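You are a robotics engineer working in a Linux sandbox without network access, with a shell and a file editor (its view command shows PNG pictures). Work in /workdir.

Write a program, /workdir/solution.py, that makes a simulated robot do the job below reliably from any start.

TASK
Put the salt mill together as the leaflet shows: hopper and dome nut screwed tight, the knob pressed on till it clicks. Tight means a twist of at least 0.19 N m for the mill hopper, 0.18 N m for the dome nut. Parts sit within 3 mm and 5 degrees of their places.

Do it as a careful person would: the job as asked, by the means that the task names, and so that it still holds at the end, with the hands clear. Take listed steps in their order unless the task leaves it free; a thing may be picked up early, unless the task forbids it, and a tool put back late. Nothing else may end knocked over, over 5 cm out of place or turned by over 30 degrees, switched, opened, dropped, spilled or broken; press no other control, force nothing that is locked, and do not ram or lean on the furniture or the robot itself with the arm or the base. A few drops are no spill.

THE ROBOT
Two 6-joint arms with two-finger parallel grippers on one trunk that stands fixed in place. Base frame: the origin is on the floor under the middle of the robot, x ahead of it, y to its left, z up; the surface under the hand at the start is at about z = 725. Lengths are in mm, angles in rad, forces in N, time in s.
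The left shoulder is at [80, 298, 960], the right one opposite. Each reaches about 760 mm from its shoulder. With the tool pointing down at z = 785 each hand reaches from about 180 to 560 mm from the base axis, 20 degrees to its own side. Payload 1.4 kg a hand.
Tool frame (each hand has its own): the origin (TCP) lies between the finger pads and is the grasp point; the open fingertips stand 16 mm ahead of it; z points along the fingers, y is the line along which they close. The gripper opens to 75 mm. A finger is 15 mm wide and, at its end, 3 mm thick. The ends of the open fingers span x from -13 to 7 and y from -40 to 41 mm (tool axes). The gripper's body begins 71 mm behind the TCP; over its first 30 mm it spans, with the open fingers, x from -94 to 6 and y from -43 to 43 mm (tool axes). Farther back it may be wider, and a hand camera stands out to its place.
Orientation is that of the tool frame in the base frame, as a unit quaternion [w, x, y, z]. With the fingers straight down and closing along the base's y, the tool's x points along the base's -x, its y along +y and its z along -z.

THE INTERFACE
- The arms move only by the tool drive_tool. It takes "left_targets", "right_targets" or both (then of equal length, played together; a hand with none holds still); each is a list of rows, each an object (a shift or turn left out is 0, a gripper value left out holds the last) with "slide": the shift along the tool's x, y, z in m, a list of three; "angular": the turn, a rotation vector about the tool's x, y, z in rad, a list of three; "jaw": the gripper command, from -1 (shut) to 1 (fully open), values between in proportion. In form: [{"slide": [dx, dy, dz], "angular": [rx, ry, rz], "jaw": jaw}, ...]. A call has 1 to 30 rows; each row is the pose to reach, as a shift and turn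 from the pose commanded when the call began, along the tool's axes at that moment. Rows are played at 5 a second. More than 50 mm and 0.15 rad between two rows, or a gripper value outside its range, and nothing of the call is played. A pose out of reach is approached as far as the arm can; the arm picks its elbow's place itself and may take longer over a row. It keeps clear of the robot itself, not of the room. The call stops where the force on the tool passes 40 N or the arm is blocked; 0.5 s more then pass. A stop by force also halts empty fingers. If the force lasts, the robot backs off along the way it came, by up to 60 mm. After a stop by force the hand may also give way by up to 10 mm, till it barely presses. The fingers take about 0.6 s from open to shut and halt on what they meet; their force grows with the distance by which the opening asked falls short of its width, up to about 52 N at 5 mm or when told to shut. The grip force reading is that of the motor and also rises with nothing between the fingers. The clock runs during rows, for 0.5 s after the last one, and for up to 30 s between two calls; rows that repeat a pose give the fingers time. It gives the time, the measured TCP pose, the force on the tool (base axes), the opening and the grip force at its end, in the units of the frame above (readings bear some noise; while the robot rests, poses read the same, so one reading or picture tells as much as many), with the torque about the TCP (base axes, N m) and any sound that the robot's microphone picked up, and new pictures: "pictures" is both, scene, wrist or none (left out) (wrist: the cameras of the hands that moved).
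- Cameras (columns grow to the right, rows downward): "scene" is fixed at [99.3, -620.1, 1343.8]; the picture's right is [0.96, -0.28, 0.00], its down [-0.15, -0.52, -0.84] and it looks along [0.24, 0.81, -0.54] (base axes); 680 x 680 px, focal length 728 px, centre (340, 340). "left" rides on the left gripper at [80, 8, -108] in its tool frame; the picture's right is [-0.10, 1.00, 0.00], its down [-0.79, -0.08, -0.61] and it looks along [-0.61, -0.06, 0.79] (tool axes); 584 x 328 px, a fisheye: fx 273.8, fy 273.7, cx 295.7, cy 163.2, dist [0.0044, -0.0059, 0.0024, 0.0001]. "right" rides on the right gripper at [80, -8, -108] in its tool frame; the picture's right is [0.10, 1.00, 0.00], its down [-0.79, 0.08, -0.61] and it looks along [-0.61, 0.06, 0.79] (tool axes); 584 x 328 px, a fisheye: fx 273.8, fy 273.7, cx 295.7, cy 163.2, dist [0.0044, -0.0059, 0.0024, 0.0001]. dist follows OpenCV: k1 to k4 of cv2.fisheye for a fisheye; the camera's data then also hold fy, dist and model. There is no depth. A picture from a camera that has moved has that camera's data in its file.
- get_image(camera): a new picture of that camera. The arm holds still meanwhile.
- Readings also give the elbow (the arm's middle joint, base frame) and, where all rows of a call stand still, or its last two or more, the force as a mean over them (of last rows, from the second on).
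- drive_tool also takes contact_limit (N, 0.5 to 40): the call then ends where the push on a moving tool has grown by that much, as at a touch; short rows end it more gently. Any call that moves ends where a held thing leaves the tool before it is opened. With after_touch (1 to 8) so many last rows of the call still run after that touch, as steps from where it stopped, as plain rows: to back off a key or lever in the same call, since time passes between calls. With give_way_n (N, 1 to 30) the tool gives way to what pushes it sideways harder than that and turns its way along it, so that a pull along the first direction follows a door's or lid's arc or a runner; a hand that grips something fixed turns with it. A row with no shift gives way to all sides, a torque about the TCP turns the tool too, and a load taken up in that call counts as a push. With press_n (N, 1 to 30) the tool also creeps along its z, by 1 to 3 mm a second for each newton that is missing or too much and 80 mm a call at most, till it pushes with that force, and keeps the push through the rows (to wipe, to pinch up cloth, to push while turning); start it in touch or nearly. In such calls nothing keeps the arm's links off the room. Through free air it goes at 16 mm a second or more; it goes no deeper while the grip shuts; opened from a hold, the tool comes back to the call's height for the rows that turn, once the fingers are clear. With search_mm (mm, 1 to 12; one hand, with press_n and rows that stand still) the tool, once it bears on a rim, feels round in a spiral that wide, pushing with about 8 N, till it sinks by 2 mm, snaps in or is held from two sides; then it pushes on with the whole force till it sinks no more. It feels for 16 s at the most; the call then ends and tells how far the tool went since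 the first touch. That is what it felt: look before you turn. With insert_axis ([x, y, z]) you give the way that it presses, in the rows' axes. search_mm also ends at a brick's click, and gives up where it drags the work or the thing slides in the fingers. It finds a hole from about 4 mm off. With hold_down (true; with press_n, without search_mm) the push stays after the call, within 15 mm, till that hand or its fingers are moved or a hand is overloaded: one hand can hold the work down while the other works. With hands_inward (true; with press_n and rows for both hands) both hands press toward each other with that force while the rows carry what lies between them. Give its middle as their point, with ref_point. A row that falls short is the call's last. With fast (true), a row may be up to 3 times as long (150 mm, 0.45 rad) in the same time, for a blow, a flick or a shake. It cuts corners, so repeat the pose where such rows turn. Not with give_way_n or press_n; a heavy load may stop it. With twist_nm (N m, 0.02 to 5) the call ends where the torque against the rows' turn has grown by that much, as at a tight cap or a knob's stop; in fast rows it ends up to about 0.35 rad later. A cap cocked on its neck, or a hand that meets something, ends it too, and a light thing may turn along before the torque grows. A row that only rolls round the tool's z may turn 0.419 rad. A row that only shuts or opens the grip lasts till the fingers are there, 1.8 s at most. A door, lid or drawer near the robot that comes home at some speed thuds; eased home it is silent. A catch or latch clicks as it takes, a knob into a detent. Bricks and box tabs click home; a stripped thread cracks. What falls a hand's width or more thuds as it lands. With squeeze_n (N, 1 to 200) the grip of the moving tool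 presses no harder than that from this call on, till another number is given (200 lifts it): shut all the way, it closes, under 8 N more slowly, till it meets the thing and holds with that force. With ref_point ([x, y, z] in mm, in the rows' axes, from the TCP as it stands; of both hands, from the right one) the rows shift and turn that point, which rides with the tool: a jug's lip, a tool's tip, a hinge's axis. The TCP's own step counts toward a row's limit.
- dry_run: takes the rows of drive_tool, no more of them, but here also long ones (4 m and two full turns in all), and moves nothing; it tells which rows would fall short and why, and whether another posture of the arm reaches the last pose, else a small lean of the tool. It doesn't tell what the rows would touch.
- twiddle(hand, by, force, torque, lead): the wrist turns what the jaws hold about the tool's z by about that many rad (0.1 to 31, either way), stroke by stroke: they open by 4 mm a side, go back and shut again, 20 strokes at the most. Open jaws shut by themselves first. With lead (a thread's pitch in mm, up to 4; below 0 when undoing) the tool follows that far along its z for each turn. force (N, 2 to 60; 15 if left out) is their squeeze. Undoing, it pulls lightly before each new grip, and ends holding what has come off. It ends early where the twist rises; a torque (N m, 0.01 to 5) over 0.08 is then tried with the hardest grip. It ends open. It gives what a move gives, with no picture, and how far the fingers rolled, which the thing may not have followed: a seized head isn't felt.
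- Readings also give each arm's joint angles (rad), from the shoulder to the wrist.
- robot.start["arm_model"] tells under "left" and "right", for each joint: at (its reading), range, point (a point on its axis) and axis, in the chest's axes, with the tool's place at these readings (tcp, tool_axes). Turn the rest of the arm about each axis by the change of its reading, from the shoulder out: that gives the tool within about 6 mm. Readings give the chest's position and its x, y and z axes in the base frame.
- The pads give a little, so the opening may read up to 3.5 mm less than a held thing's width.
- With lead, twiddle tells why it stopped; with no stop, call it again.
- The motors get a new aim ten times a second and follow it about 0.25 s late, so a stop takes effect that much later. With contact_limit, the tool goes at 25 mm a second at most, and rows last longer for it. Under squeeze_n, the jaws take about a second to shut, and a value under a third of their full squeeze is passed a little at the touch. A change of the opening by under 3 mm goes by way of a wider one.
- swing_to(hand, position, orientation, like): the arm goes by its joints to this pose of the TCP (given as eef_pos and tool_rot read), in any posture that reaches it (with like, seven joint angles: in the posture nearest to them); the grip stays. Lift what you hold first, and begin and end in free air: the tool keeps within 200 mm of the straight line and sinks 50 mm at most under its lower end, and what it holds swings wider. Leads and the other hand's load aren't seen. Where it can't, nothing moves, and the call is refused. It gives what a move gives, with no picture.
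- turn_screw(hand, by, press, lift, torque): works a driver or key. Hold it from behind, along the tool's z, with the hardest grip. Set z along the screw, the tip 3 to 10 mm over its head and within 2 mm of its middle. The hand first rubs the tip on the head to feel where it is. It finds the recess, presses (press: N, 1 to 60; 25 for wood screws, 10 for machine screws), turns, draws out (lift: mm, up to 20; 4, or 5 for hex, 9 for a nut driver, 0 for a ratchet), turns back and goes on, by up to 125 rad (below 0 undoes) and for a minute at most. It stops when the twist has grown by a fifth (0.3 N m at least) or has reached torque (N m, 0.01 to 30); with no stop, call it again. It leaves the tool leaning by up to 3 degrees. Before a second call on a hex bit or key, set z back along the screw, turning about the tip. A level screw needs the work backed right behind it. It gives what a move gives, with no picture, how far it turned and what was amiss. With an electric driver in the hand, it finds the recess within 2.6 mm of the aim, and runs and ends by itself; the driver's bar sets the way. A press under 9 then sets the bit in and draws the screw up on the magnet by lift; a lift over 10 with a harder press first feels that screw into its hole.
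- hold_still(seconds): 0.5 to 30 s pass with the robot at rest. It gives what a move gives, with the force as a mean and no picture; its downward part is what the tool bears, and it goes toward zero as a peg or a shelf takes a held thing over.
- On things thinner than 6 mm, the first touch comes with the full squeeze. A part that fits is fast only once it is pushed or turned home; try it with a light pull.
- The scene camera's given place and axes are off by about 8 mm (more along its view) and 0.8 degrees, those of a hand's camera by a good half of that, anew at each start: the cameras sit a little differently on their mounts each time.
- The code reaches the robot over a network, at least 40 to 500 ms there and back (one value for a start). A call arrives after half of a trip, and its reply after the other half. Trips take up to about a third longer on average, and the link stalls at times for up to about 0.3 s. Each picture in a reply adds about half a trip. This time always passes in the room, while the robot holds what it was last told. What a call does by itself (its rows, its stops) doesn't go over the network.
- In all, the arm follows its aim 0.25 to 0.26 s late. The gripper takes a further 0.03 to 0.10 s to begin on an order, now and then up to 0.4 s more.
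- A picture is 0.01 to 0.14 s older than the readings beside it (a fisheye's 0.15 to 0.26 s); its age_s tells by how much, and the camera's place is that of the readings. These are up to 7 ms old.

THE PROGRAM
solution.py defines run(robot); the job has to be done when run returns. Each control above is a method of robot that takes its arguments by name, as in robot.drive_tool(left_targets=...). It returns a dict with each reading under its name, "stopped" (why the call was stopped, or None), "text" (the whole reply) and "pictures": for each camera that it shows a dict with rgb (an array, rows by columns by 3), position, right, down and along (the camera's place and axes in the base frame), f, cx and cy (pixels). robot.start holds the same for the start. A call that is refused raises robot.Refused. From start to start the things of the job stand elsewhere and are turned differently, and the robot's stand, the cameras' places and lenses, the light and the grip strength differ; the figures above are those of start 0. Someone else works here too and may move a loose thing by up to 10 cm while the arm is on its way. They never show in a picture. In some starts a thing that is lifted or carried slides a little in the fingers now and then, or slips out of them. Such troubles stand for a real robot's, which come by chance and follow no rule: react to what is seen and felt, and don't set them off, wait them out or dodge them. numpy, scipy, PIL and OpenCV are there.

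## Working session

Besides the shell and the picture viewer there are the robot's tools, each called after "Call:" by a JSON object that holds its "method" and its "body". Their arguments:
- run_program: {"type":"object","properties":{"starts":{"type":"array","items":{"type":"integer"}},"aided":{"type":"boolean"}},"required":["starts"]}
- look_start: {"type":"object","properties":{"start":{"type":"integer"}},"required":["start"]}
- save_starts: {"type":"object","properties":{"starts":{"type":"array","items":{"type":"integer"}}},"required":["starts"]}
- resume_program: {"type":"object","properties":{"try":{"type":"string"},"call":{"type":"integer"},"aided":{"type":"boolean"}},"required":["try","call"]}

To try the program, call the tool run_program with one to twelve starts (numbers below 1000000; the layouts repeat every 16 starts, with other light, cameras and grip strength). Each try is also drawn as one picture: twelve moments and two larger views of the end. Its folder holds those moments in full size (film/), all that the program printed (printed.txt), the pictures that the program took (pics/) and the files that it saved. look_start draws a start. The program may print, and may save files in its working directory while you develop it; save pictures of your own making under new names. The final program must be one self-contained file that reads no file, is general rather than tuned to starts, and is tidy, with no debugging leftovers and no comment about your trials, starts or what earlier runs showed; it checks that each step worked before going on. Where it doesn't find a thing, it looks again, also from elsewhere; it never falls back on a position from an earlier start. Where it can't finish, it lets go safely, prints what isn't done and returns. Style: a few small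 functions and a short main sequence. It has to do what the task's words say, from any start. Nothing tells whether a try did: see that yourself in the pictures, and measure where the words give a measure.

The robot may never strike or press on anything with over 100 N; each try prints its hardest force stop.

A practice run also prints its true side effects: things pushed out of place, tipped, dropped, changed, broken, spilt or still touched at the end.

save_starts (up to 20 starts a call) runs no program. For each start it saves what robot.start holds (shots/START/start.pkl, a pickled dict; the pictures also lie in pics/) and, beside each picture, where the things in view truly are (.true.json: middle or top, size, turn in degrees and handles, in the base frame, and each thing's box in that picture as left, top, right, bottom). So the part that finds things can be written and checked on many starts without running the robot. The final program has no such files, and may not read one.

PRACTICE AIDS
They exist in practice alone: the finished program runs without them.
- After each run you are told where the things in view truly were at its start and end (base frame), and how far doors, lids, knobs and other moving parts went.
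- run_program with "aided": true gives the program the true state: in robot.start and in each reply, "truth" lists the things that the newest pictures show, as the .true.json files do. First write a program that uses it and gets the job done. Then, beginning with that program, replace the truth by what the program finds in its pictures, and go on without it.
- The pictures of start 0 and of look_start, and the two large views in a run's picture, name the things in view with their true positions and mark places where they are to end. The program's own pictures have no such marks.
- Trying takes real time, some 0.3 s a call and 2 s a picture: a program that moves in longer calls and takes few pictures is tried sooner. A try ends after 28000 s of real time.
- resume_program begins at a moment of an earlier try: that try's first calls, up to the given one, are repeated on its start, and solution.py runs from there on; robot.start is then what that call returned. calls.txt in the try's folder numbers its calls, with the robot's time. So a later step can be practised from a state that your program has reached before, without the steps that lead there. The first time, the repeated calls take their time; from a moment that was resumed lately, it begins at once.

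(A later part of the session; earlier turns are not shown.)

```bash
cd /workdir; cat src/f_bench.py src/g_hands.py
```

```text
# ---------------------------------------------------------------- the bench: where things are, and ways between them

# What stands around the work, from the foot of the mill's base: leaflet, shelf, bottles and the neighbouring tables.
SURROUNDINGS = Shape(Hull([(x, y, z) for x, z in ((86, 0), (170, 212), (280, 0)) for y in (-265, 245)]),
                     box((105, 600), (-310, 900), (278, 700)), box((-117, 280), (303, 470), (0, 208)),
                     box((-190, 280), (370, 900), (0, 60)), box((-260, 400), (-800, -288), (-50, 16)),
                     box((-200, 400), (-800, -335), (0, 62)))
TRUNK = Shape(box((-150, 162), (-400, 400), (0, 845)), *[box((-50, 150), (y - 85, y + 85), (0, 1000)) for y in (-300, 300)])
TABLE_LOW, TABLE_HIGH = np.array([-235, -280]), np.array([85, 300])
YAWS = {"base": range(-24, 25, 4), "drawer": range(0, 360, 6), "crank": range(0, 360, 5), "spindle rest": range(0, 90, 6)}
FIRST_LOOKS = ((330, 260, 990, -45, 20, 15), (340, 150, 985, 20, 35, 0), (330, 30, 975, 0, 12, 10),
               (320, 60, 1040, -25, 30, 10), (330, 170, 965, -5, -5, 0))
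CLOSER_LOOKS = ((-170, 170, 900, 0, 0, 0), (-180, 30, 890, -15, 5, 10), (-70, 60, 910, -35, 25, 0),
                (-120, 120, 880, 25, 40, -10), (-50, 190, 920, -10, 22, 15), (-110, 180, 900, -70, 15, 0))

# Balls (x, y, z, radius) that fill a finger and the rest of the hand, in the tool's frame.
FINGER_BALLS = np.array([(x, r, z, r) for z, r, xs in ((14.5, 1.7, (5.5, -2)), (6, 3, (4, -8)), (-4, 4, (3, -6, -15)),
                         (-18, 6, (1, -12, -25)), (-35, 9.5, (-2, -20, -40)), (-50, 13, (-6, -30, -55, -80))) for x in xs])
HAND_BALLS = np.array([(x, y, -75, 20) for x in (-14, -44, -74) for y in (-27, 0, 27)] + [(-88, 0, -94, 20)]
                      + [(-44, 0, z, 33) for z in (-110, -140, -170)] + [(x, 0, -123, 11) for x in (5, 30, 55)]
                      + [(90, y, -120, 19) for y in (-9, 9)])
LINK_BALLS = [(3, (x, 0, z), 37) for x, z in ((-80, 74), (-50, 74), (-60, 35), (0, 0))] + [
    (2, (-60, 0, z), 40) for z in (50, 100, 150, 200)] + [(2, (0, 0, 0), 55)]

# Guesses for a part in the hand: how far it has slid, and the uncertainty of its shifts and turns.
STANDING = [(0, (1.5, 0.7, 0.3, 0.008, 0.005, 0.06))]
CARRIED = [(0, (1.5, 0.7, 1.5, 0.008, 0.03, 0.06))] + [(slip, (3, 0.7, 3, 0.02, 0.09, 0.06)) for slip in (0, -7, -14, 7)]


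def mirrored(side, x, y, z, yaw, pitch, roll, origin=(0, 0)):
    """A pose given for the left hand, for either hand."""
    sign = -SIGN[side]
    return tool((origin[0] + x, origin[1] + sign * y, z), sign * yaw, pitch, sign * roll)


def balls_of(frames, opening):
    """An arm as balls, the fingers' first."""
    hand = np.vstack([(FINGER_BALLS + [0, opening / 2, 0, 0]) * [1, sign, 1, 1] for sign in (-1, 1)] + [HAND_BALLS])
    return np.vstack([np.c_[apply(frames[6], hand[:, :3]), hand[:, 3]]]
                     + [np.r_[apply(frames[link], centre), radius] for link, centre, radius in LINK_BALLS])


def clearest(views, shape, pose):
    points = apply(pose, shape.inside)
    return sorted(views, key=lambda view: -view.sees(points).mean() / np.linalg.norm(view.pose[:3, 3] - pose[:3, 3]))[:6]


class Bench:
    """What the robot knows of the table, and its ways of looking and moving there."""

    def __init__(self, robot):
        self.arms = {side: Arm(robot, side) for side in SIGN}
        self.arms["left"].other, self.arms["right"].other = self.arms["right"], self.arms["left"]
        self.poses, self.room = {}, [(TRUNK, np.eye(4))]
        self.sight, self.origin, self.built = None, None, {"base": np.eye(4)}
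        self.mishaps, self.chance = 0, np.random.default_rng(0)

    def things(self, *but):
        return [(SHAPES[name], pose) for name, pose in self.poses.items() if name not in but]

    def holder(self, name):
        return next((arm for arm in self.arms.values() if arm.held == name), None)

    def clearance(self, arm, poses, opening, things, theirs=None, load=None):
        """The room that the arm has at each pose of the hand."""
        postures = [arm.frames(np.clip(arm.joints_at(pose), LOWEST - 0.1, HIGHEST + 0.1)) for pose in poses]
        balls = np.array([balls_of(frames, opening) for frames in postures])
        room = distance_to(things + self.room, balls[..., :3], 80)
        body = slice(2 * len(FINGER_BALLS), None)
        room[:, body] = np.minimum(room[:, body], balls[:, body, 2] - TABLE)
        if theirs is not None:
            room = np.minimum(room, (cdist(balls[..., :3].reshape(-1, 3), theirs[:, :3]) - theirs[:, 3] - 10).min(1).reshape(room.shape))
        room = (room - balls[..., 3]).min(1)
        if load is not None:
            carried = np.array([apply(frames[6], load) for frames in postures])
            room = np.minimum(room, distance_to(things + self.room, carried, 40).min(1) - 2)
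        return room

    def way_to(self, arm, goal, opening):
        """The clearest of several ways up, over and down, or None. A load is best kept low and away from the table's edge."""
        load = apply(arm.grip, SHAPES[arm.held].inside) if arm.held else None
        start, ways = arm.pose, []
        theirs = balls_of(arm.other.frames(arm.other.joints), arm.other.opening)
        for rise, pull in product((0, 20, 45, 90, 150), (0, 90, -50)):
            top = max(start[2, 3], goal[2, 3]) + rise
            corners = [start] + [moved(pose, (-pull, 0, top - pose[2, 3])) for pose in (start, goal)] + [goal]
            for way in [corners] + [[start, goal]] * (rise == pull == 0):
                poses = [pose for a, b in zip(way, way[1:]) for pose in between(a, b, 28)]
                room = self.clearance(arm, poses, opening, self.things(), theirs, load)
                cost = (np.maximum(28 - room, 0) ** 2 + 3).sum() + 600 * sum(max(0, -slack(arm.joints_at(pose))) for pose in poses)
                if arm.held:
                    feet = (np.array(poses) @ arm.grip)[:, :3, 3]
                    cost += (feet[:, 2] - TABLE).sum() / 4 + (np.maximum(self.origin + TABLE_LOW + 60 - feet[:, :2], 0) ** 2).sum() / 8
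                if room.min() >= min(-3, room[0] - 3):
                    ways.append((cost, [start] + poses))
        return min(ways, key=lambda way: way[0], default=(0, None))[1]

    def travel(self, arm, goal, opening=None):
        """Moves the hand to goal, clear of all things."""
        for _ in range(2):
            way = self.way_to(arm, goal, max(opening or 0, arm.opening))
            if not way:
                raise Trouble("there is no free way")
            arm.follow(way[1:-1] + between(*way[-2:], 10), opening, rest=2)
            if np.linalg.norm((arm.pose - goal)[:3, 3]) < 35:
                before = arm.readings_at(way[-2])
                return arm.learn_friction(before, np.sign(arm.q - before) * (np.abs(arm.q - before) > 0.012))
        raise Trouble(f"the {arm.side} hand does not get there")

    def park(self, arm):
        goal = mirrored(arm.side, 300, 350, 1020, 0, 10, 0)
        if np.linalg.norm(goal - arm.pose) > 40:
            self.travel(arm, goal)

    def look(self, arm):
        view = self.sight.locate(arm.picture())
        arm.errors, arm.play = self.sight.errors[arm.side], view.play
        return view

    def pictures_from(self, looks, origin=(0, 0)):
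        """Pictures from both hands; after trouble their places shift a little."""
        views, origin = [], np.add(origin, bool(self.mishaps) * self.chance.uniform(-22, 22, 2))
        for arm in [arm for arm in self.arms.values() if not arm.held]:
            self.park(arm.other)
            for look in looks:
                poses = [moved(mirrored(arm.side, *look, origin), rise * UP) for rise in range(0, 121, 30)]
                self.travel(arm, poses[self.clearance(arm, poses, 75, self.things()).clip(max=20).argmax()], 75)
                views.append(arm.picture())
        return views

    def calibrate(self, views):
        self.sight = Sight(views)
        for arm in self.arms.values():
            arm.errors = self.sight.errors[arm.side]

    def level(self, views):
        """Corrects the robot's stand so that the things found have their feet on the table."""
        feet = np.array([pose[:3, 3] for name, pose in self.poses.items() if name != "spindle"])
        middle = feet.mean(0)
        slope = np.linalg.lstsq(feet[:, :2] - middle[:2], feet[:, 2] - middle[2], rcond=None)[0]
        change = frame((*middle[:2], TABLE), rot([-slope[1], slope[0], 0])) @ frame(-middle)
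        self.poses = {name: upright(apply(change, pose[:3, 3]), heading(pose)) for name, pose in self.poses.items()}
        self.sight.points = apply(change, self.sight.points)
        for item in views + list(self.arms.values()):
            item.stand = change @ item.stand
        for view in views:
            view.place(self.sight.errors[view.side])

    def find_base(self, views):
        self.calibrate(views)
        if not self.find("base", Plan(views, (300, -200), (720, 300))):
            raise Trouble("the base was not found")
        self.level(views)

    def survey(self):
        """Calibrates both arms by sight, and finds the base and then all other things."""
        self.poses, self.room = {}, self.room[:1]
        views = self.pictures_from(FIRST_LOOKS)
        self.find_base(views)
        self.origin = self.poses["base"][:2, 3]
        self.room.append((SURROUNDINGS, frame((*self.origin, TABLE))))
        views += self.pictures_from(CLOSER_LOOKS, self.origin)
        self.find_base(views)
        self.find_loose(views)
        self.level(views)

    def find_loose(self, views):
        """Finds the things on the table anew; one that is not clearly seen elsewhere is taken to be where it was."""
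        before = self.poses
        self.poses = {name: pose for name, pose in before.items() if name in self.built or pose[2, 3] > TABLE + 40}
        plan = Plan(views, self.origin + TABLE_LOW, self.origin + TABLE_HIGH)
        for name in [name for name in SHAPES if name not in self.poses and not self.holder(name)]:
            if not self.find(name, plan, 0.65 if name in before else 0.45) and name in before:
                self.poses[name] = before[name]

    def search(self):
        """Looks over the table again, for the mill and the loose things."""
        views = [self.sight.locate(view) for view in self.pictures_from(CLOSER_LOOKS, self.origin)]
        if not self.measure(["base"], clearest(views, SHAPES["base"], self.poses["base"]), least=0.3):
            self.poses = {"base": self.poses["base"]}
            self.find("base", Plan(views, self.poses["base"][:2, 3] - 130, self.poses["base"][:2, 3] + 130))
        self.set_mill(self.poses["base"])
        self.find_loose(views)

    def set_mill(self, base):
        """Notes that the base, with all that is built on it, stands on the table there."""
        base = upright((*base[:2, 3], TABLE), heading(base))
        self.poses.update({name: base @ pose for name, pose in self.built.items()})

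    def find(self, name, plan, least=0.45):
        """Seeks a thing in a plan of the table, by its edges and its colour."""
        shape, others, found = SHAPES[name], self.things(name), []
        if name == "spindle":
            candidates = [(0.5, moved(pose, 6 * UP)) for other, pose in self.poses.items() if other == "spindle rest"]
        else:
            candidates = [(score, pose) for score, pose in plan.candidates(shape, [upright((0, 0, 0), yaw) for yaw in np.radians(YAWS.get(name, [0]))], 24)
                          if distance_to(others, apply(pose, shape.inside), -99).min() > 0]
        for score, pose in candidates[:6]:
            if found and max(merit for merit, _ in found) > 0.6 and score < 0.6 * candidates[0][0]:
                break
            views = clearest(plan.views, shape, pose)
            motion, quality = fit([(shape, pose)], views, np.r_[2, 2, 2, 0, 0, 0.04 * (name in YAWS)], others, pose[:3, 3])
            found.append((quality + score / 2 - plan.discolour(shape, motion @ pose, views), motion @ pose))
        score, pose = max(found, key=lambda pair: pair[0], default=(0, None))
        self.note("found", [name], [merit for merit, _ in found] or 0, pose[:3, 3] if found else 0)
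        if score > least:
            self.poses[name] = pose
        return score > least

    def measure(self, names, views, shift=3.0, height=1.2, lean=0.0, spin=0.05, along=(), least=0.2):
        """Corrects the pose of things, as one body, from views; things named in along go with them. Tells if they are there."""
        spread = np.r_[shift, shift, height, lean, lean, spin * (names[0] in YAWS)]
        motion, quality = fit([(SHAPES[name], self.poses[name]) for name in names], views, spread,
                              self.things(*names) + self.loads(), self.poses[names[0]][:3, 3])
        self.note("measure", names, views, motion, quality)
        if quality > least:
            self.poses.update({name: motion @ self.poses[name] for name in {*names, *along}})
        return quality > least

    def loads(self):
        """The parts that are held, and the hands that hold them."""
        return [thing for arm in self.arms.values() if arm.held
                for thing in [(SHAPES[arm.held], arm.part)] + hand_shapes(arm.pose, arm.opening + 2)]

    def measure_grip(self, arm, views, guesses=CARRIED):
        """Corrects the pose of the held part in the hand, by the first guess that fits well or else the best; tells if it is there."""
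        hand, fits, shiny = views[0].hand, [], arm.held == "spindle"
        for slip, spread in guesses:
            start = moved(hand @ arm.squared(), slip * UP)
            spread = np.array(spread) * [1, *[0.4 if shiny else 1] * 3, 1, arm.held in YAWS]
            motion, quality = fit([(SHAPES[arm.held], start)], views, spread, self.things() + self.loads()[1:],
                                  apply(hand, (0, 0, 10)), turn(2, np.radians(tool_angles(hand)[0])))
            fits.append((quality - (0.07 if shiny else 0.04) * bool(fits) - abs(slip) / 700, motion @ start))
            if quality > 0.6:
                break
        quality, pose = max(fits, key=lambda pair: pair[0])
        self.note("grip", [arm.held], views, pose @ inverse(hand @ arm.grip), quality)
        if quality > 0.15:
            arm.grip = inverse(hand) @ pose
        if quality > 0.55 and not shiny:
            arm.middle += 0.25 * (apply(arm.grip, arm.hold.point)[1] - arm.middle)
        return quality > 0.15


# ---------------------------------------------------------------- picking up and putting down

Grip = namedtuple("Grip", "point width opening lift yaws pitches")
ANY, PITCHES = range(0, 360, 15), (20, 27, 34, 41)

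# How far down the fingertips reach on each part, its width there, the opening to come with, the hand's way up and its headings.
GRIPS = {
    "base": Grip((0, 0, 72), 47.4, 68, 30, ANY, PITCHES),
    "drawer": Grip((-16, 0, 22), 56, 75, 40, (0, 180), PITCHES[:2]),
    "burr ring": Grip((0, 0, 10.5), 35.4, 55, 32, ANY, PITCHES),
    "spindle": Grip((0, 0, 50), 12, 36, 35, ANY, PITCHES),
    "hopper": Grip((0, 0, 32), 57.4, 75, 40, ANY, PITCHES),
    "lid": Grip((0, 0, 11), 26, 46, 32, ANY, PITCHES),
    "collar": Grip((0, 0, 1.2), 33.2, 53, 30, ANY, PITCHES[:3]),
    "crank": Grip((0, 0, 1.2), 24.4, 44, 35, (-25, -12, 0, 12, 25, 170, 180, 190), PITCHES[:3]),
    "dome nut": Grip((0, 0, 1.5), 26.2, 46, 35, ANY, PITCHES[:3]),
    "knob": Grip((0, 0, 11), 29.6, 50, 40, ANY, PITCHES),
}
# Other grips, which serve only to turn a part or to set it aside.
SPARE_GRIPS = {
    "drawer": [Grip((36.5, 0, 22), 5, 26, 35, (90, 270), PITCHES[:2]), Grip((-42, 0, 32), 6, 26, 30, (90, 270), PITCHES[:2])],
    "crank": [Grip((45, 0, 0.5), 12, 30, 35, (0, 180), PITCHES[:2])],
}
Choice = namedtuple("Choice", "cost arm grip grasp goal")
NO_CHOICE = Choice(50, None, None, None, None)
SURROUND = Shape(ring(0, 100, 0, 100))


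def grasp_of(grip, yaw, pitch):
    """The hand's pose in the part's frame."""
    return tool(grip.point + 5.5 * np.sin(np.radians(pitch)) * UP, yaw, pitch) @ frame(-FINGERTIP)


def grips(arm, grip):
    return max(-4.5, 1 - grip.width) < arm.opening - grip.width < 2


def spun(pose, yaws):
    return [pose @ upright((0, 0, 0), yaw) for yaw in np.radians(yaws)]


class Hands(Bench):
    """Picks parts up and puts them down."""

    def awkwardness(self, arm, name, grip, hand, rise, known):
        """The cost of having the hand at a pose and rise mm above it; over 50 it cannot be done. Chance varies it after trouble."""
        key = (arm.side, rise, *np.round(hand[:3], 1).ravel() + 0.0)
        if key not in known:
            poses = [hand, moved(hand, rise * UP)]
            joints = [arm.joints_at(pose) for pose in poses]
            free = min(map(slack, joints))
            room = self.clearance(arm, poses, grip.opening, self.things(name)).min() if free > 0 else 0
            known[key] = 99 if room < 2 else ((max(0, 16 - room) / 5) ** 2 + (max(0, 0.3 - free) / 0.15) ** 2 + (joints[0][5] / 1.3) ** 2
                                              + ((tool_angles(hand)[1] - 18) / 20) ** 2 + self.mishaps * self.chance.random())
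        return known[key]

    def choose(self, name, start, goals, hover=30, known=None, sweep=(0,), spare=()):
        """The best arm and grasp for bringing a part from start to one of the goals."""
        known, best = {} if known is None else known, NO_CHOICE
        for arm, grip in product(self.arms.values(), [GRIPS[name], *spare]):
            for grasp in [grasp_of(grip, yaw, pitch) for yaw, pitch in product(grip.yaws, grip.pitches)]:
                cost = self.awkwardness(arm, name, grip, start @ grasp, grip.lift, known) + 2 * (grip in spare)
                for goal in goals if cost < best.cost else ():
                    total = cost + max(self.awkwardness(arm, name, grip, moved(pose, 14 * UP) @ grasp, hover - 14, known)
                                       for pose in spun(goal, sweep))
                    if total < best.cost:
                        best = Choice(total, arm, grip, grasp, goal)
        return best

    def free_spots(self, name, here, keep_free):
        """Free poses on the table for a part, in groups by place; roomy places near here come first."""
        shape, things, groups = SHAPES[name], self.things(name) + self.room + list(keep_free), []
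        low, high = self.origin + TABLE_LOW + (20, 10), self.origin + TABLE_HIGH
        room_at = lambda points: np.minimum(distance_to(things, points, 150), np.minimum(points[:, :2] - low, high - points[:, :2]).min(1) + 12)
        spots = np.array(list(product(np.arange(low[0], high[0], 12), np.arange(low[1], high[1], 12), [TABLE])))
        room = room_at(spots + 4 * UP)
        merit = np.minimum(room, 40 + shape.half[:2].max()) - 0.05 * np.linalg.norm(spots - here[:3, 3], axis=1)
        while len(groups) < 7 and merit.max() > 0:
            spot = spots[merit.argmax()]
            poses = [pose @ frame(-shape.middle * [1, 1, 0]) for pose in spun(frame(spot), range(0, 360, 30))]
            groups.append([pose for pose in poses if room_at(apply(pose, shape.inside)).min() > 14])
            merit[np.linalg.norm(spots - spot, axis=1) < 45] = 0
        return groups

    def pick(self, name, choice):
        """Looks at a part from above and grips it."""
        arm, grip = choice.arm, choice.grip
        if arm is None:
            raise Trouble(f"the {name} is out of reach")
        self.park(arm.other)
        if self.poses[name][2, 3] < TABLE + 12:
            self.poses[name][2, 3] = TABLE + 6 * (name == "spindle")
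        self.travel(arm, moved(self.poses[name] @ choice.grasp, grip.lift * UP), grip.opening)
        if not self.measure([name], [self.look(arm)], height=0.4, least=0.28):
            if name not in self.built:
                del self.poses[name]
            raise Trouble(f"the {name} is not where it was seen")
        hand = self.poses[name] @ choice.grasp
        arm.go(moved(hand, 6 * UP), 12)
        arm.go(hand, 4)
        arm.settle(hand, FINGERTIP, 1.2, 1.2, tries=6)
        arm.jaws(0, squeeze_n=200)
        if not grips(arm, grip):
            arm.jaws(grip.opening)
            arm.rise(grip.lift)
            raise Trouble(f"the fingers missed the {name}")
        view = self.look(arm)
        arm.held, arm.hold, arm.grip = name, grip, inverse(view.hand) @ self.poses.pop(name)
        arm.grip = arm.squared()
        self.measure_grip(arm, [view], STANDING)

    def ease(self, arm, opening):
        """Takes the push off the hand, then opens it."""
        arm.drive([arm.q + arm.sag + np.clip(arm.aim - arm.q - arm.sag, -FRICTION / 2, FRICTION / 2)])
        arm.jaws(opening)

    def let_go(self, arm, rise=30):
        name = arm.held
        self.poses[name], arm.held = arm.part, None
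        self.ease(arm, min(75, arm.opening + 16))
        arm.rise(rise)
        return name

    def put_down(self, arm, goal):
        """Stands the held part on the table."""
        self.travel(arm, moved(goal, 22 * UP) @ inverse(arm.grip))
        arm.go(moved(goal, -1.5 * UP) @ inverse(arm.grip), 6)
        name = self.let_go(arm, arm.hold.lift)
        self.poses[name] = upright((*self.poses[name][:2, 3], TABLE), heading(self.poses[name]) * (name in YAWS))
        self.measure([name], [self.look(arm)])

    def way_aside(self, name, keep_free, then=(), sweep=(0,)):
        """The best choice for moving a part to a free place; with then, to one from which it can be brought to such a goal."""
        known, options = {}, [(999, NO_CHOICE)]
        for goals in self.free_spots(name, self.poses[name], keep_free):
            for goal in goals:
                choice = self.choose(name, self.poses[name], [goal], known=known, spare=SPARE_GRIPS.get(name, ()))
                if choice.arm:
                    options.append((choice.cost + (self.choose(name, goal, then, 30, known, sweep).cost if then else 0), choice))
            if min(cost for cost, _ in options) < 5:
                break
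        return min(options, key=lambda option: option[0])[1]

    def make_room(self, name, keep_free):
        """Sets aside the nearest loose neighbour of a part that cannot be gripped."""
        away = lambda other: np.linalg.norm((self.poses[other] - self.poses[name])[:2, 3])
        zone = [*keep_free, (SURROUND, self.poses[name])]
        for other in sorted(set(self.poses) - {name, "spindle", "spindle rest", *self.built}, key=away)[:3]:
            choice = self.way_aside(other, zone)
            if choice.arm and away(other) < 130:
                return self.move(other, choice)

    def move(self, name, choice):
        self.pick(name, choice)
        choice.arm.rise(25)
        self.put_down(choice.arm, choice.goal)

    def set_aside(self, name, keep_free, then=(), sweep=(0,)):
        choice = self.way_aside(name, keep_free, then, sweep)
        if not choice.arm:
            self.make_room(name, keep_free)
            choice = self.way_aside(name, keep_free, then, sweep)
        self.move(name, choice)

    def clear(self, zone, but):
        """Sets aside the parts that stand in a zone."""
        for name in self.standing_in(zone, but):
            self.set_aside(name, zone)

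    def standing_in(self, zone, but):
        return [name for name, pose in self.poses.items()
                if name not in but and distance_to(zone, apply(pose, SHAPES[name].inside)).min() < 0]

    def handiest(self, arm, goals, hover=30):
        """The goal that the held part can best be brought to."""
        return min(goals, key=lambda goal: self.awkwardness(arm, arm.held, arm.hold, moved(goal, 14 * UP) @ inverse(arm.grip), hover - 14, {}))

    def fetch(self, name, goals, hover, keep_free=(), sweep=(0,)):
        """Picks a part up so that it can be brought to one of the goals; returns the arm and that goal."""
        if self.holder(name):
            return self.holder(name), self.handiest(self.holder(name), goals, hover)
        if name not in self.poses:
            raise Trouble(f"the {name} was not found")
        choice = self.choose(name, self.poses[name], goals, hover, sweep=sweep)
        for bearable in (20, 30, 49):
            if choice.cost > bearable:
                if name == "spindle":
                    self.make_room(name, keep_free)
                else:
                    self.set_aside(name, keep_free, [moved(goal, (hover - 30) * UP) for goal in goals], sweep)
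                choice = self.choose(name, self.poses[name], goals, hover, sweep=sweep)
        self.pick(name, choice)
        choice.arm.rise(25, 6)
        return choice.arm, choice.goal
```

```bash
cd /workdir; sed -n 1,290p src/h_steps.py
```

```text
# ---------------------------------------------------------------- putting the mill together

# For each stacked part, heights of its foot over the base's: where it can catch on the way down, and where it sits.
Fit = namedtuple("Fit", "ledges seat")
FITS = {
    "burr ring": Fit((82,), 72),
    "spindle": Fit((82, 72), 62),
    "hopper": Fit((82.5,), 78),
    "lid": Fit((183, 171, 150, 127), 121),
    "collar": Fit((183, 171), 150),
    "crank": Fit((183, 171), 159),
    "dome nut": Fit((182.7,), 177),
    "knob": Fit((177,), 164),
}
HOVER = 4.5
SEARCH = [np.zeros(3)] * 3 + [radius * turn(2, radius + np.radians(angle))[0]
                              for radius in (0.7, 1.5, 1.0, 2.2) for angle in (0, 180, 60, 240, 120, 300)]

# For each screwed part: the height at which the fingers turn it and their light squeeze, the degrees of a row when it runs free
# and of a step when it is tightened, its turns, the share of the torque at which it bears, the degrees that make it tight
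# when it turns with nearly the full torque, and its final seat.
Thread = namedtuple("Thread", "height squeeze row step turns snug further seat")
THREADS = {"hopper": Thread(114, 8, 6, 2, 2.3, 0.3, 18, 72), "dome nut": Thread(177, 13, 7.5, 4, 6.7, 0.45, 150, 171)}
TIGHT_AT_WRIST, TIGHT_AT_CRANK = 0.4, 0.25

DRAWER_HOME = frame((-5.6, 0, 11.5))
CORRIDOR = Shape(box((-175, -58), (-52, 52), (0, 100)), box((-240, -175), (-40, 40), (28, 100)))
ELBOW_ROOM = Shape(box((-95, 80), (-85, 85), (0, 100)))
MILL_WEIGHT, CRANK_LENGTH, CRANK_HEADING = 11.0, 70, -np.pi / 2


def is_tight(thread, shares):
    """Tells from the shares of the torque, step by step, if a part is tight."""
    return max(shares) >= 1 or thread.step * sum(share > 0.78 for share in shares) >= thread.further


class Assembly(Hands):
    """The steps of the leaflet."""

    def on_base(self, pose):
        return inverse(self.poses["base"]) @ pose

    def height_of(self, pose):
        return pose[2, 3] - self.poses["base"][2, 3]

    def swung(self, pose, angle):
        """A pose turned about the mill's axis."""
        return self.poses["base"] @ upright((0, 0, 0), angle) @ self.on_base(pose)

    def watch(self, arm, hands, point):
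        """Puts the other camera where it sees a point from the side, clear of arm with its hand at any of hands."""
        watcher, options = arm.other, []
        busy = np.vstack([balls_of(arm.frames(arm.joints_at(hand)), arm.opening + 16) for hand in hands])
        for away, bearing, rise, aside, pitch in product((185, 215, 250, 290), range(-110, 111, 15), (0.2, 0.45), (-42, -28, 28, 42), (15, 32, 50)):
            pose = tool((0, 0, 0), bearing + aside, pitch)
            eye = point + turn(2, np.radians(bearing)) @ [-away, 0, away * rise]
            pose[:3, 3] = eye - apply(pose, camera_mount(watcher.side)[:3, 3])
            sight = (point - eye) @ (pose @ camera_mount(watcher.side))[:3, :3]
            across = abs(np.sin(np.radians(bearing - tool_angles(hands[0])[0])))
            if -0.45 < sight[1] / sight[2] < (0.25 if abs(aside) > 30 else 0.0):
                options.append((np.hypot(1, rise) * away / (across + 0.05), eye, pose))
        for _, eye, pose in sorted(options, key=lambda option: option[0]):
            if (slack(watcher.joints_at(pose)) > 0.12 and self.clearance(watcher, [pose], 0, self.things(), busy)[0] > 15
                    and distance_to(hand_shapes(hands[0], arm.opening), np.linspace(eye, point, 20)[:-5]).min() > 0):
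                if self.way_to(watcher, pose, watcher.opening):
                    self.travel(watcher, pose, 0)
                    return [watcher]
        return []

    def locate_mill(self, views):
        """Measures the mill in the first view that shows it, and brings the other views into line with that."""
        self.set_mill(self.poses["base"])
        steady = [name for name in self.built if name not in ("crank", "knob")]
        first = next((view for view, (shift, spin, least) in product(views, ((2, 0.015, 0.33), (5, 0.06, 0.22)))
                      if self.measure(steady, [view], shift, 0.7, spin=spin, along=self.built, least=least)), None)
        if not first:
            raise Trouble("the mill is not where it stood")
        mill = [(SHAPES[name], self.poses[name]) for name in steady]
        for view in views[views.index(first) + 1:]:
            motion, quality = fit(mill, [view], np.r_[2, 2, 2, 0, 0, 0], self.loads(), self.poses["base"][:3, 3])
            self.note("watcher", [], motion[:3, 3], quality, view.support)
            if quality > 0.2:
                view.pose = inverse(motion) @ view.pose

    def set_crank(self, yaw):
        self.built["crank"] = upright(FITS["crank"].seat * UP, yaw)
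        if "knob" in self.built:
            self.built["knob"] = self.built["crank"] @ frame((CRANK_LENGTH, 0, FITS["knob"].seat - FITS["crank"].seat))
        self.poses.update({name: self.poses["base"] @ self.built[name] for name in ("crank", "knob") if name in self.built})

    def locate_crank(self, views):
        """Finds the crank on the mill, beginning at the heading that it had; returns its heading from the base's."""
        names, before = [name for name in ("crank", "knob") if name in self.built], heading(self.built["crank"])
        for offset in sorted(np.radians(np.arange(-180, 180, 7.5)), key=abs):
            self.set_crank(before + offset)
            if self.measure(names, views, 0.7, 0.7, 0.012, 0.06, least=0.42 if offset else 0.35):
                self.built.update({name: self.on_base(self.poses[name]) for name in names})
                return heading(self.built["crank"])
        self.set_crank(before)
        raise Trouble("the crank is not seen on the mill")

    # The drawer and the base

    def insert_drawer(self):
        """Slides the drawer half-way in. Held askew, it enters with one corner, is pressed to that side and is guided by it."""
        self.clear([(CORRIDOR, self.poses["base"])], ("base", "drawer"))
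        base = self.poses["base"]
        arm, _ = self.fetch("drawer", [base @ frame((-62, 0, 0))], 45)
        rear = lambda x, y, z, yaw=0: base @ upright((x, y, z), yaw) @ frame((-39, 0, 0)) @ inverse(arm.grip)
        reached = lambda: apply(self.on_base(arm.part), (39, 0, 0))
        self.travel(arm, rear(-70, 0, 50))
        for side in (-1, 1, -1, 1):
            askew, inward = -0.14 * side, side * base[:3, 1]
            arm.go(rear(-62, -3.5 * side, 22, askew), 6)
            self.sight_in(arm, [arm])
            self.set_mill(base)
            arm.settle(rear(-54.5, -3.5 * side, 11.3, askew), apply(arm.grip, (39, 0, 0)), 1.3, 2, 5)
            arm.dip(reached()[2] - 9.5)
            self.note("rear", ["drawer"], side, reached())
            level = np.clip(reached()[2], 10.5, 14) + 0.8
            for height in (level, level - 2.5, level + 1.5):
                arm.go(rear(-36, -3.5 * side, height, askew), 2)
                self.note("rear", ["drawer"], side, reached())
                if reached()[0] > -45:
                    break
            arm.go(rear(reached()[0] - 0.5, 1.5 * side, level, askew), 1.5, force=2.5 * inward)
            self.note("rear", ["drawer"], side, reached())
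            arm.go(rear(-26, 0, level, 0.8 * askew), 2, force=1.5 * inward)
            self.note("rear", ["drawer"], side, reached())
            for height in (level, level + 2):
                if -37 < reached()[0] < -24:
                    arm.go(rear(-16, 0, height), 2)
                    self.note("rear", ["drawer"], side, reached())
            if reached()[0] > -30:
                self.let_go(arm, 45)
                self.built["drawer"] = frame((self.on_base(self.poses["drawer"])[0, 3], 0, DRAWER_HOME[2, 3]))
                return
            arm.go(rear(-64, 0, level), 5)
        raise Trouble("the drawer does not enter its bay")

    def drawer_gaps(self, arm):
        """How far the drawer stands out, by sight: the likeliest gap, and the least one that also fits."""
        views = [self.look(arm)]
        self.set_mill(self.poses["base"])
        if not self.measure(["base"], views, 2, 0.5, spin=0.02, along=self.built):
            raise Trouble("the mill is not where it stood")
        found = []
        for gap in range(0, 73, 6):
            pose = self.poses["base"] @ DRAWER_HOME @ frame((-gap, 0, 0), turn(1, -0.05 * (gap > 40)))
            motion, quality = fit([(SHAPES["drawer"], pose)], views, np.r_[2, 0.5, 0.8, 0, 0.002 + gap / 2000, 0.01],
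                                  self.things("drawer"), pose[:3, 3], pose[:3, :3])
            found.append((quality, DRAWER_HOME[0, 3] - self.on_base(motion @ pose)[0, 3]))
        best, likeliest = max(found)
        self.built["drawer"] = DRAWER_HOME @ frame((-likeliest, 0, 0))
        self.set_mill(self.poses["base"])
        self.note("drawer", ["drawer"], views, np.eye(4), best)
        self.note("gap", ["drawer"], np.round(sorted(found)[-4:], 2) / [1, 100])
        if best < 0.35:
            raise Trouble("the drawer is not seen in its bay")
        return likeliest, min(gap for quality, gap in found if quality > best - 0.12)

    def shut_drawer(self):
        """Pushes the drawer with a fingertip on either side of its knob, till it is felt and seen to be home."""
        behind = lambda gap, up=0: (self.poses["base"] @ DRAWER_HOME @ tool((-48 - gap, 0, 20 + up), 0, 48 - 0.28 * max(gap, 0) - up / 4)
                                    @ frame(-FINGERTIP))
        gap, felt_home = DRAWER_HOME[0, 3] - self.built["drawer"][0, 3], self.built["drawer"] is DRAWER_HOME
        arm = max(self.arms.values(), key=lambda arm: slack(arm.joints_at(behind(0))))
        self.park(arm.other)
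        for _ in range(4):
            self.travel(arm, behind(gap + 15, 42), 44)
            gap, least = self.drawer_gaps(arm)
            if felt_home and least < 4.5:
                self.built["drawer"] = DRAWER_HOME
                return self.set_mill(self.poses["base"])
            arm.go(behind(gap + 12), 10)
            arm.go(behind(5), 5)
            arm.go(behind(-3), 2, force=self.poses["base"][:3, 0] * 1.5)
            stalled = (inverse(self.poses["base"]) @ (arm.pose - behind(0)) @ np.r_[FINGERTIP, 1])[:3]
            gap = max(0, -5.5 - stalled[0])
            felt_home = gap < 4 and np.abs(stalled).max() < 14
            self.note("pushed", ["drawer"], stalled)
            self.built["drawer"] = DRAWER_HOME @ frame((-gap, 0, 0))
            self.set_mill(self.poses["base"])
            arm.go(behind(gap + 16), 6)
        raise Trouble("the drawer does not go home")

    def draw_near(self):
        """Slides the base, with most of its weight on the hand, to where both arms can work above it."""
        start, options = self.poses["base"], []
        for x, y in product(min(self.origin[0] - 40, 455) - np.array([0, 15]), range(-30, 46, 15)):
            way = [upright(spot) for spot in np.linspace(start[:3, 3], (x, y, TABLE), 6)]
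            zone = [(ELBOW_ROOM, pose) for pose in way[1:]]
            names = self.standing_in(zone, self.built)
            options.append((len(names) + 50 * ("spindle rest" in names) + abs(y - 15) / 30 + np.linalg.norm(way[-1] - start) / 100, zone))
        zone = min(options, key=lambda option: option[0])[1]
        self.clear(zone, [*self.built, "spindle rest", "spindle"])
        goal = zone[-1][1]
        choice = self.choose("base", self.poses["base"], [goal])
        self.pick("base", choice)
        arm, hand, lead = choice.arm, choice.arm.pose, np.zeros(3)
        for share in (0.25, 0.5, 0.75, 1):
            arm.drive([arm.readings_at(hand) + arm.lead(arm.q, share * MILL_WEIGHT * UP)] * 2)
        for _ in range(3):
            arm.go(moved(goal, lead) @ inverse(arm.grip), 6, force=MILL_WEIGHT * UP)
            miss = (goal - arm.part)[:3, 3] * [1, 1, 0]
            self.note("slid", ["base"], miss, tilt(arm.part), arm.part[2, 3])
            lead = np.clip(lead + miss, -30, 30)
            if np.linalg.norm(miss) < 8:
                break
        rest = arm.readings_at(upright((*arm.part[:2, 3], TABLE), heading(arm.part)) @ inverse(arm.grip))
        arm.drive(list(np.linspace(arm.aim, rest, 9)[1:]) + [rest])
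        self.let_go(arm, 45)
        self.locate_mill([self.look(arm)])
        if np.linalg.norm((self.poses["base"] - goal)[:3, 3]) > 25:
            raise Trouble("the base does not slide")

    # Stacking parts on the axis

    def place(self, name, height):
        """Where a part's foot is in line with its place, at a height over the base's foot."""
        anchor = self.poses["base"] if "spindle" not in self.built or name == "hopper" else self.poses["spindle"]
        start = apply(self.poses["crank"], (CRANK_LENGTH, 0, 15)) if name == "knob" else anchor[:3, 3]
        return start + anchor[:3, 2] * (self.poses["base"][2, 3] + height - start[2])

    def sight_in(self, arm, eyes):
        """Measures the mill, its spindle and the held part in new pictures."""
        views = [self.look(eye) for eye in eyes]
        self.locate_mill(views)
        if arm.held == "knob":
            self.locate_crank(views)
        elif "hopper" in self.built:
            self.measure(["spindle"], views, 0.4, 0.3, 0.012 if "lid" in self.built else 0.004, along=list(self.built)[6:])
        if not grips(arm, arm.hold) or not self.measure_grip(arm, views):
            raise Trouble(f"the {arm.held} is not seen in the hand")

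    def offer(self, name, yaws=ANY, sweep=(0,)):
        """Fetches a part and holds it over its place; returns the arm, the hand's pose by height, and the arms that look on."""
        ledges, seat = FITS[name]
        over = 20 + max(self.height_of(self.poses[part]) + SHAPES[part].high[2] for part in self.built)
        arm, goal = self.fetch(name, spun(upright(self.place(name, seat), heading(self.poses["base"])), yaws), over - seat,
                               [(ELBOW_ROOM, self.poses["base"])], sweep)
        hand = lambda height, yaw=sweep[0]: upright(self.place(name, height), heading(goal) + np.radians(yaw)) @ inverse(arm.grip)
        self.travel(arm, hand(over))
        hands = [hand(height, yaw) for height in (over, ledges[0], seat) for yaw in sweep]
        eyes = [arm] + self.watch(arm, hands, self.place(name, ledges[0] - 10))
        self.note("offer", [name], [tool_angles(eye.pose) for eye in eyes], SIGN[arm.side])
        self.sight_in(arm, eyes)
        return arm, hand, eyes

    def ledge_under(self, arm):
        """The highest ledge that the held part has not passed, if there is one."""
        ledges, seat = FITS[arm.held]
        return next((ledge for ledge in ledges if self.height_of(arm.part) > ledge - min(4.3, 0.7 * (ledge - seat))), None)

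    def pass_ledges(self, arm, hand, eyes, sweep=(0,)):
        """Lines the held part up over each ledge and dips it past; where it catches, it tries again a little aside or turned."""
        tried = []
        while ledge := self.ledge_under(arm):
            count, k = tried.count(ledge), np.argmin([np.linalg.norm((hand(ledge, yaw) - arm.pose)[:3, :3]) for yaw in sweep])
            if count == len(SEARCH):
                raise Trouble(f"the {arm.held} catches on its way down")
            if self.height_of(arm.part) > ledge + 12:
                arm.go(hand(ledge + 9, sweep[k]), 6)
            elif count:
                arm.dip(-HOVER - 1)
            if count % 3 == 0 or ledge != tried[-1]:
                arm.settle(moved(hand(ledge, sweep[k]), SEARCH[count]), arm.grip[:3, 3], 1.5, 2.5, HOVER + 1, 4)
                self.sight_in(arm, eyes)
            arm.settle(moved(hand(ledge, sweep[k]), SEARCH[count]), arm.grip[:3, 3], gap=HOVER)
            self.note("over", [arm.held], ledge, SEARCH[count], ((arm.pose - hand(ledge)) @ arm.grip)[:3, 3])
            arm.dip(min(self.height_of(arm.part) - ledge + 7, 15))
            self.note("dipped", [arm.held, "spindle"], ((arm.pose - hand(ledge)) @ arm.grip)[:3, 3])
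            if self.ledge_under(arm) == ledge == FITS[arm.held].ledges[-1] and len(sweep) > 1:
                arm.follow([hand(*stage) for stage in np.linspace((ledge - 4, sweep[k]), (ledge - 8, sweep[k - 1]), 13)[1:]])
                self.note("again", [arm.held, "spindle"], ((arm.pose - hand(ledge)) @ arm.grip)[:3, 3])
            elif self.ledge_under(arm) == ledge:
                arm.dip(6)
                self.note("again", [arm.held, "spindle"], ((arm.pose - hand(ledge)) @ arm.grip)[:3, 3])
            tried.append(ledge)

    def lower(self, arm, seat):
        """Lowers the held part straight down to its seat."""
        hand, short = arm.pose, lambda: self.height_of(arm.part) - seat
        depth = short()
        for _ in range(4):
            before = short()
            arm.go(moved(hand, (max(before - 14, -3) - depth) * UP), 3)
            self.note("lowered", [arm.held], short(), (arm.pose - hand)[:2, 3])
```

```bash
cd /workdir; sed -n 290,540p src/h_steps.py; cat src/i_main.py
```

```text
            self.note("lowered", [arm.held], short(), (arm.pose - hand)[:2, 3])
            if short() < 1 or short() > before - 1:
                break

    def leave(self, arm, eyes):
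        """Lets go of a part on the mill and makes sure that it sits there."""
        name = self.let_go(arm, 25)
        self.poses[name] = upright(self.place(name, FITS[name].seat), heading(self.poses[name]))
        views = [self.look(eye) for eye in eyes]
        self.locate_mill(views)
        if not self.measure([name], views, 1, 3, 0.05):
            del self.poses[name]
            raise Trouble(f"the {name} has not stayed on the mill")
        self.note("height", [name], self.height_of(self.poses[name]))
        if self.height_of(self.poses[name]) > FITS[name].seat + 3.5:
            raise Trouble(f"the {name} does not sit")
        self.built[name] = upright(FITS[name].seat * UP, heading(self.on_base(self.poses[name])))

    def seated(self, arm, eyes):
        """Tells by sight if the held part is down."""
        ledges, seat = FITS[arm.held]
        self.sight_in(arm, eyes)
        if np.linalg.norm((arm.part[:3, 3] - self.place(arm.held, seat))[:2]) > 8:
            raise Trouble(f"the {arm.held} has gone down beside its place")
        return self.height_of(arm.part) < min(seat + 6, (seat + ledges[-1]) / 2)

    def stack(self, name, yaws=ANY, sweep=(0,)):
        """Puts a part on the mill's axis, with one of the headings yaws; one that must be turned to fit is swept to and fro."""
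        arm, hand, eyes = self.offer(name, yaws, sweep)
        for _ in range(3):
            self.pass_ledges(arm, hand, eyes, sweep)
            self.lower(arm, FITS[name].seat)
            if self.seated(arm, eyes):
                return self.leave(arm, eyes)
            arm.dip(-HOVER / 2)
        raise Trouble(f"the {name} does not go down")

    def insert_spindle(self):
        """The cone is tucked into the burr ring with its rim aslant, is righted there, and is rocked till its peg drops in."""
        arm, hand, eyes = self.offer("spindle")
        (rim, peg), seat = FITS["spindle"]
        for count in range(5):
            ahead = turn(2, np.radians(tool_angles(hand(rim))[0]) + np.pi * (count % 2))[:, 0]

            def aslant(height, lean, shift=0, bearing=0):
                pivot = self.place("spindle", height + rim - peg)
                return frame(pivot + shift * ahead, rot(lean * turn(2, bearing) @ np.cross(UP, ahead))) @ frame(-pivot) @ hand(height)

            arm.go(aslant(rim + 22, 0.2), 6)
            arm.settle(aslant(rim, 0.2, -2.5), apply(arm.grip, (rim - peg) * UP), 2, 2.5, HOVER + 12, 5)
            self.sight_in(arm, eyes)
            arm.settle(aslant(rim, 0.2, -2.5), apply(arm.grip, (rim - peg) * UP), 0.7, 2, HOVER + 3)
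            self.note("over", ["spindle"], rim, (inverse(self.poses["base"]) @ arm.part @ [0, 0, 10, 1])[:3], ahead)
            arm.dip(self.height_of(arm.part) - rim + 5)
            self.note("dipped", ["spindle"], (inverse(self.poses["base"]) @ arm.part @ [0, 0, 10, 1])[:3])
            arm.follow([aslant(rim - 4 - step / 2, 0.2, step / 2 - 2) for step in range(7)], force=ahead - UP)
            self.note("slid", ["spindle"], (inverse(self.poses["base"]) @ arm.part @ [0, 0, 10, 1])[:3])
            arm.follow([aslant(rim - 7 - 5 * share, 0.2 * (1 - share), 1 - share) for share in np.linspace(0, 1, 12)], force=ahead / 2)
            self.note("righted", ["spindle"], (inverse(self.poses["base"]) @ arm.part @ [0, 0, 10, 1])[:3])
            if self.height_of(arm.part) < rim - 5:
                self.lower(arm, seat)
                if self.height_of(arm.part) > seat + 4:
                    arm.follow([aslant(peg - 6, 0.06, 0, bearing) for bearing in np.linspace(0, 12, 28)] + [hand(peg - 6)] * 2)
                    self.note("rocked", ["spindle"], (inverse(self.poses["base"]) @ arm.part @ [0, 0, 10, 1])[:3])
                    self.lower(arm, seat)
                if self.seated(arm, eyes):
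                    return self.leave(arm, eyes)
            arm.rise(rim + 12 - self.height_of(arm.part), 3)
        raise Trouble("the spindle does not go down")

    # Screwing

    def strokes(self, name, helper):
        """An arm, its poses round a part on the mill's axis by heading, and the first and last heading of a stroke."""
        options, offsets = [], np.arange(-70, 71, 5)
        theirs = helper and balls_of(helper.frames(helper.joints), 0)
        for arm, pitch in product([arm for arm in self.arms.values() if arm is not helper], (15, 20, 25, 30)):
            hand = lambda yaw, rise=0, pitch=pitch: (tool(apply(self.poses["base"], (THREADS[name].height + rise) * UP), yaw, pitch + rise / 5)
                                                     @ frame(-FINGERTIP))
            ahead = np.degrees(np.arctan2(*(self.poses["base"][:3, 3] - shoulder(arm.side))[1::-1]))
            poses = [hand(ahead + offset) for offset in offsets]
            free = self.clearance(arm, poses, GRIPS[name].width + 16, self.things(name, "crank", "spindle"), theirs) > 0
            free &= [slack(arm.joints_at(pose)) > 0.05 for pose in poses]
            span = [np.abs(offsets)[~free & (sign * offsets >= 0)].min(initial=75) - 5 for sign in (-1, 1)]
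            options.append((sum(span) - 2 * pitch - 99 * (min(span) < 10), arm, hand, ahead + span[1], ahead - span[0]))
        _, arm, hand, first, last = max(options, key=lambda option: option[0])
        if first - last < 30:
            raise Trouble(f"there is no room to turn the {name}")
        return arm, hand, first, last

    def tighten(self, name, arm, start, span, tightness, shares):
        """Turns a part on in small steps with the hardest grip, and adds the share of the torque at each to shares."""
        arm.settle(start, FINGERTIP, 1.2, 2, tries=6)
        arm.jaws(0, squeeze_n=200)
        hand, thread, angle = arm.pose, THREADS[name], 0
        holds = grips(arm, GRIPS[name]) and (hand - start)[2, 3] > -4
        while holds and angle < span and not is_tight(thread, shares) and (angle < 6 * thread.step or shares[-1] > thread.snug):
            angle += thread.step
            arm.follow([self.swung(hand, np.radians(part - angle)) for part in (thread.step / 2, 0)], rest=0)
            shares.append(tightness(arm))
            self.note("torque", [name, "spindle", "base"], shares[-1], arm.twist())
        return angle

    def screw(self, name, tightness, helper=None):
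        """Runs a part down its thread with light strokes, then tightens it. tightness gives the share of the torque wanted."""
        thread, opening = THREADS[name], GRIPS[name].width + 16
        arm, hand, first, last = self.strokes(name, helper)
        self.note("strokes", [name], first, last, tool_angles(hand(0)), SIGN[arm.side])
        if not helper:
            self.park(arm.other)
        middle, span = (first + last) / 2, min(first - last, 25 * thread.step)
        arc = lambda start, end, step, rise: [hand(yaw, rise) for yaw in np.linspace(start, end, int(abs(end - start) / step) + 2)[1:]]
        self.travel(arm, hand(middle, 38), opening)
        self.locate_mill([self.look(arm)])
        arm.go(hand(middle), 6)
        turned, shares, firm = 0, [0], False
        while not is_tight(thread, shares) and turned < 360 * (thread.turns + 2):
            arm.follow(arc(tool_angles(arm.pose)[0], middle + span / 2 if firm else first, 7.5, 1), opening, rest=0)
            if firm:
                angle = self.tighten(name, arm, hand(middle + span / 2), span, tightness, shares)
                turned, firm = turned + max(angle, 15), not angle or shares[-1] > thread.snug
                self.ease(arm, opening)
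                continue
            arm.settle(hand(first), FINGERTIP, 2.5, 3, tries=2)
            try:
                arm.follow(arc(first, last, thread.row, 0), 0, -UP, 0, squeeze_n=thread.squeeze, twist_nm=0.2)
            except Trouble:
                firm = True
            turned += max(first - tool_angles(arm.pose)[0], 15)
            firm = firm or turned > 360 * thread.turns or (helper and tightness(arm) > thread.snug)
            self.note("stroke", [name, "spindle", "crank"], turned / 360, arm.opening, tightness(arm), (arm.pose - hand(last))[:3, 3])
        arm.follow(arc(tool_angles(arm.pose)[0], middle, 7.5, 1) + between(hand(middle), hand(middle, 38), 10), opening)
        if not is_tight(thread, shares):
            raise Trouble(f"the {name} does not get tight")
        self.check_screwed(name, arm)

    def check_screwed(self, name, arm):
        """Makes sure that a tight part has gone all the way down."""
        self.built[name] = frame(THREADS[name].seat * UP)
        views = [self.look(arm)]
        self.locate_mill(views)
        if self.measure([name], views, 0.6, 2, 0.01) and self.height_of(self.poses[name]) > THREADS[name].seat + 4:
            raise Trouble(f"the {name} is stuck above its seat")

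    def screw_hopper(self):
        self.screw("hopper", lambda arm: arm.twist() / TIGHT_AT_WRIST)

    def screw_nut(self):
        """The spindle would turn with the nut, so the right hand's shut fingers stand in the crank's way and feel the torque."""
        helper = self.arms["right"]
        stop = lambda back, up=0: self.poses["base"] @ tool((8, -55, 161 + up), 74, 79) @ frame(-FINGERTIP - (0, 0, back))
        self.park(helper.other)
        self.travel(helper, stop(36, 15), 0)
        self.locate_mill([self.look(helper)])
        helper.go(stop(36), 8)
        helper.go(stop(0), 5)
        helper.settle(stop(0), FINGERTIP, 1.5, 2, tries=4)
        helper.drive([helper.q] * 2)

        def tightness(arm):
            force = STIFFNESS[4] * (helper.aim - helper.q + FRICTION)[4] / (LINKS[6] + FINGERTIP)[2]
            return force * (CRANK_LENGTH - 8) / TIGHT_AT_CRANK + 1.4 * max(0, arm.twist() - TIGHT_AT_WRIST)

        self.screw("dome nut", tightness, helper)
        helper.go(stop(40) @ frame((0, 12, 0)), 6)
        self.set_crank(np.radians(-85))
        views = [self.look(helper.other)]
        self.locate_mill(views)
        self.locate_crank(views)

    # The knob

    def press_knob(self):
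        """Sets the knob on the crank's pin and presses no harder than it needs to click."""
        arm, hand, eyes = self.offer("knob")
        arm.heard = ""
        self.pass_ledges(arm, hand, eyes)
        self.lower(arm, FITS["knob"].seat)
        rest = arm.readings_at(arm.pose)
        for force in range(4, 29, 3):
            self.note("press", ["knob", "crank", "lid"], force, self.height_of(arm.part))
            if "snap" in arm.heard or "click" in arm.heard:
                self.built["knob"] = self.on_base(arm.part)
                return self.swing_crank(arm)
            if self.height_of(arm.part) < FITS["knob"].seat - 14:
                break
            lead = arm.lead(rest, -force * UP)
            arm.drive([rest + lead + np.clip(lead, -FRICTION, FRICTION)] * 2)
        raise Trouble("the knob does not click")

    def swing_crank(self, arm):
        """With the knob in the hand, brings the crank level and toward the heading that the leaflet shows; then lets go."""
        knob = self.on_base(arm.part)
        yaw = np.arctan2(knob[1, 3], knob[0, 3])
        angle = np.clip(wrap(CRANK_HEADING - yaw), -0.5, 0.5)
        self.set_crank(yaw)
        level = moved(arm.pose, (self.poses["knob"] - arm.part)[:3, 3])
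        arm.follow([self.swung(level, part) for part in np.linspace(0, angle, int(abs(angle) / 0.04) + 2)])
        arm.settle(self.swung(level, angle), arm.grip[:3, 3], 1.5, 2.5, tries=3)
        self.note("swung", ["knob", "crank", "spindle", "lid"], angle)
        self.let_go(arm, 40)
        self.set_crank(yaw + angle)

    def aim_crank(self):
        """Makes sure that the knob is on and that the crank points as in the leaflet."""
        for _ in range(9):
            miss = wrap(CRANK_HEADING - heading(self.built["crank"]))
            choice = self.choose("knob", self.poses["knob"], [self.swung(self.poses["knob"], np.clip(miss, -0.5, 0.5))])
            arm = min(self.arms.values(), key=lambda arm: np.linalg.norm((arm.pose - self.poses["knob"])[:3, 3]))
            if np.linalg.norm((arm.pose - self.poses["knob"])[:3, 3]) > 90 and choice.arm:
                arm = choice.arm
                self.park(arm.other)
                self.travel(arm, moved(self.poses["knob"] @ choice.grasp, 40 * UP), 50)
            views = [self.look(arm)]
            self.locate_mill(views)
            if abs(wrap(CRANK_HEADING - self.locate_crank(views))) < 0.055:
                return
            self.pick("knob", choice)
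            self.swing_crank(choice.arm)
        raise Trouble("the crank does not point the right way")

    # Trouble

    def free_hands(self):
        """Lets go of the mill, and stands a part that is still held on the table; the spindle, which cannot stand, is kept."""
        for arm in self.arms.values():
            arm.relax()
            if arm.held:
                arm.jaws(0)
                arm.held = arm.held if arm.opening > arm.hold.width / 4 else None
            if arm.held in self.built:
                self.let_go(arm, 40)
                self.set_mill(self.poses["base"])
            elif not arm.held and 5 < arm.opening < 70:
                self.ease(arm, arm.opening + 12)
                arm.rise(35)
        for arm in self.arms.values():
            part = arm.held and arm.part
            if arm.held and np.linalg.norm((part - self.poses["base"])[:2, 3]) < 20:
                arm.rise(max(0, 25 + 175 * ("spindle" in self.built) - self.height_of(part)), 3)
            if arm.held not in (None, "spindle"):
                self.park(arm.other)
                spots = self.free_spots(arm.held, part, [(ELBOW_ROOM, self.poses["base"]), (CORRIDOR, self.poses["base"])])
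                self.put_down(arm, self.handiest(arm, sum(spots, [])))


# ---------------------------------------------------------------- the job

TRIES = 4
STEPS = (
    ("find the parts", Assembly.survey),
    ("put the drawer in", Assembly.insert_drawer),
    ("push the drawer home", Assembly.shut_drawer),
    ("draw the base within reach", Assembly.draw_near),
    ("put the burr ring in", lambda job: job.stack("burr ring")),
    ("put the spindle in", Assembly.insert_spindle),
    ("put the hopper on", lambda job: job.stack("hopper")),
    ("screw the hopper tight", Assembly.screw_hopper),
    ("put the lid on", lambda job: job.stack("lid")),
    ("put the collar on", lambda job: job.stack("collar")),
    ("put the crank on", lambda job: job.stack("crank", range(-30, 121, 15), (24, 0, -24))),
    ("put the dome nut on", lambda job: job.stack("dome nut")),
    ("screw the dome nut tight", Assembly.screw_nut),
    ("press the knob on", Assembly.press_knob),
    ("point the crank as the leaflet shows", Assembly.aim_crank),
    ("see that the drawer has stayed home", Assembly.shut_drawer),
)


def attempt(robot, job, label, step):
    """Tries a step; after trouble it frees the hands, looks the table over and tries again. Tells if it was done."""
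    for count in range(TRIES):
        try:
            job.mishaps = count
            if count and step is not Assembly.survey:
                job.free_hands()
                job.search()
            step(job)
            return True
        except (Trouble, robot.Refused) as trouble:
            print(f"Trying to {label}: {trouble}")
    return False


def withdraw(robot, job):
    """Puts down what is held and takes both hands away from the work."""
    try:
        if any(arm.held for arm in job.arms.values()):
            job.free_hands()
        for arm in job.arms.values():
            job.park(arm)
    except (Trouble, robot.Refused) as trouble:
        print(f"Taking the hands away: {trouble}")


def run(robot):
    job, to_do = Assembly(robot), list(STEPS)
    while to_do and attempt(robot, job, *to_do[0]):
        to_do.pop(0)
    withdraw(robot, job)
    print("Not done: " + "; ".join(label for label, _ in to_do) if to_do else "The mill is put together.")
```

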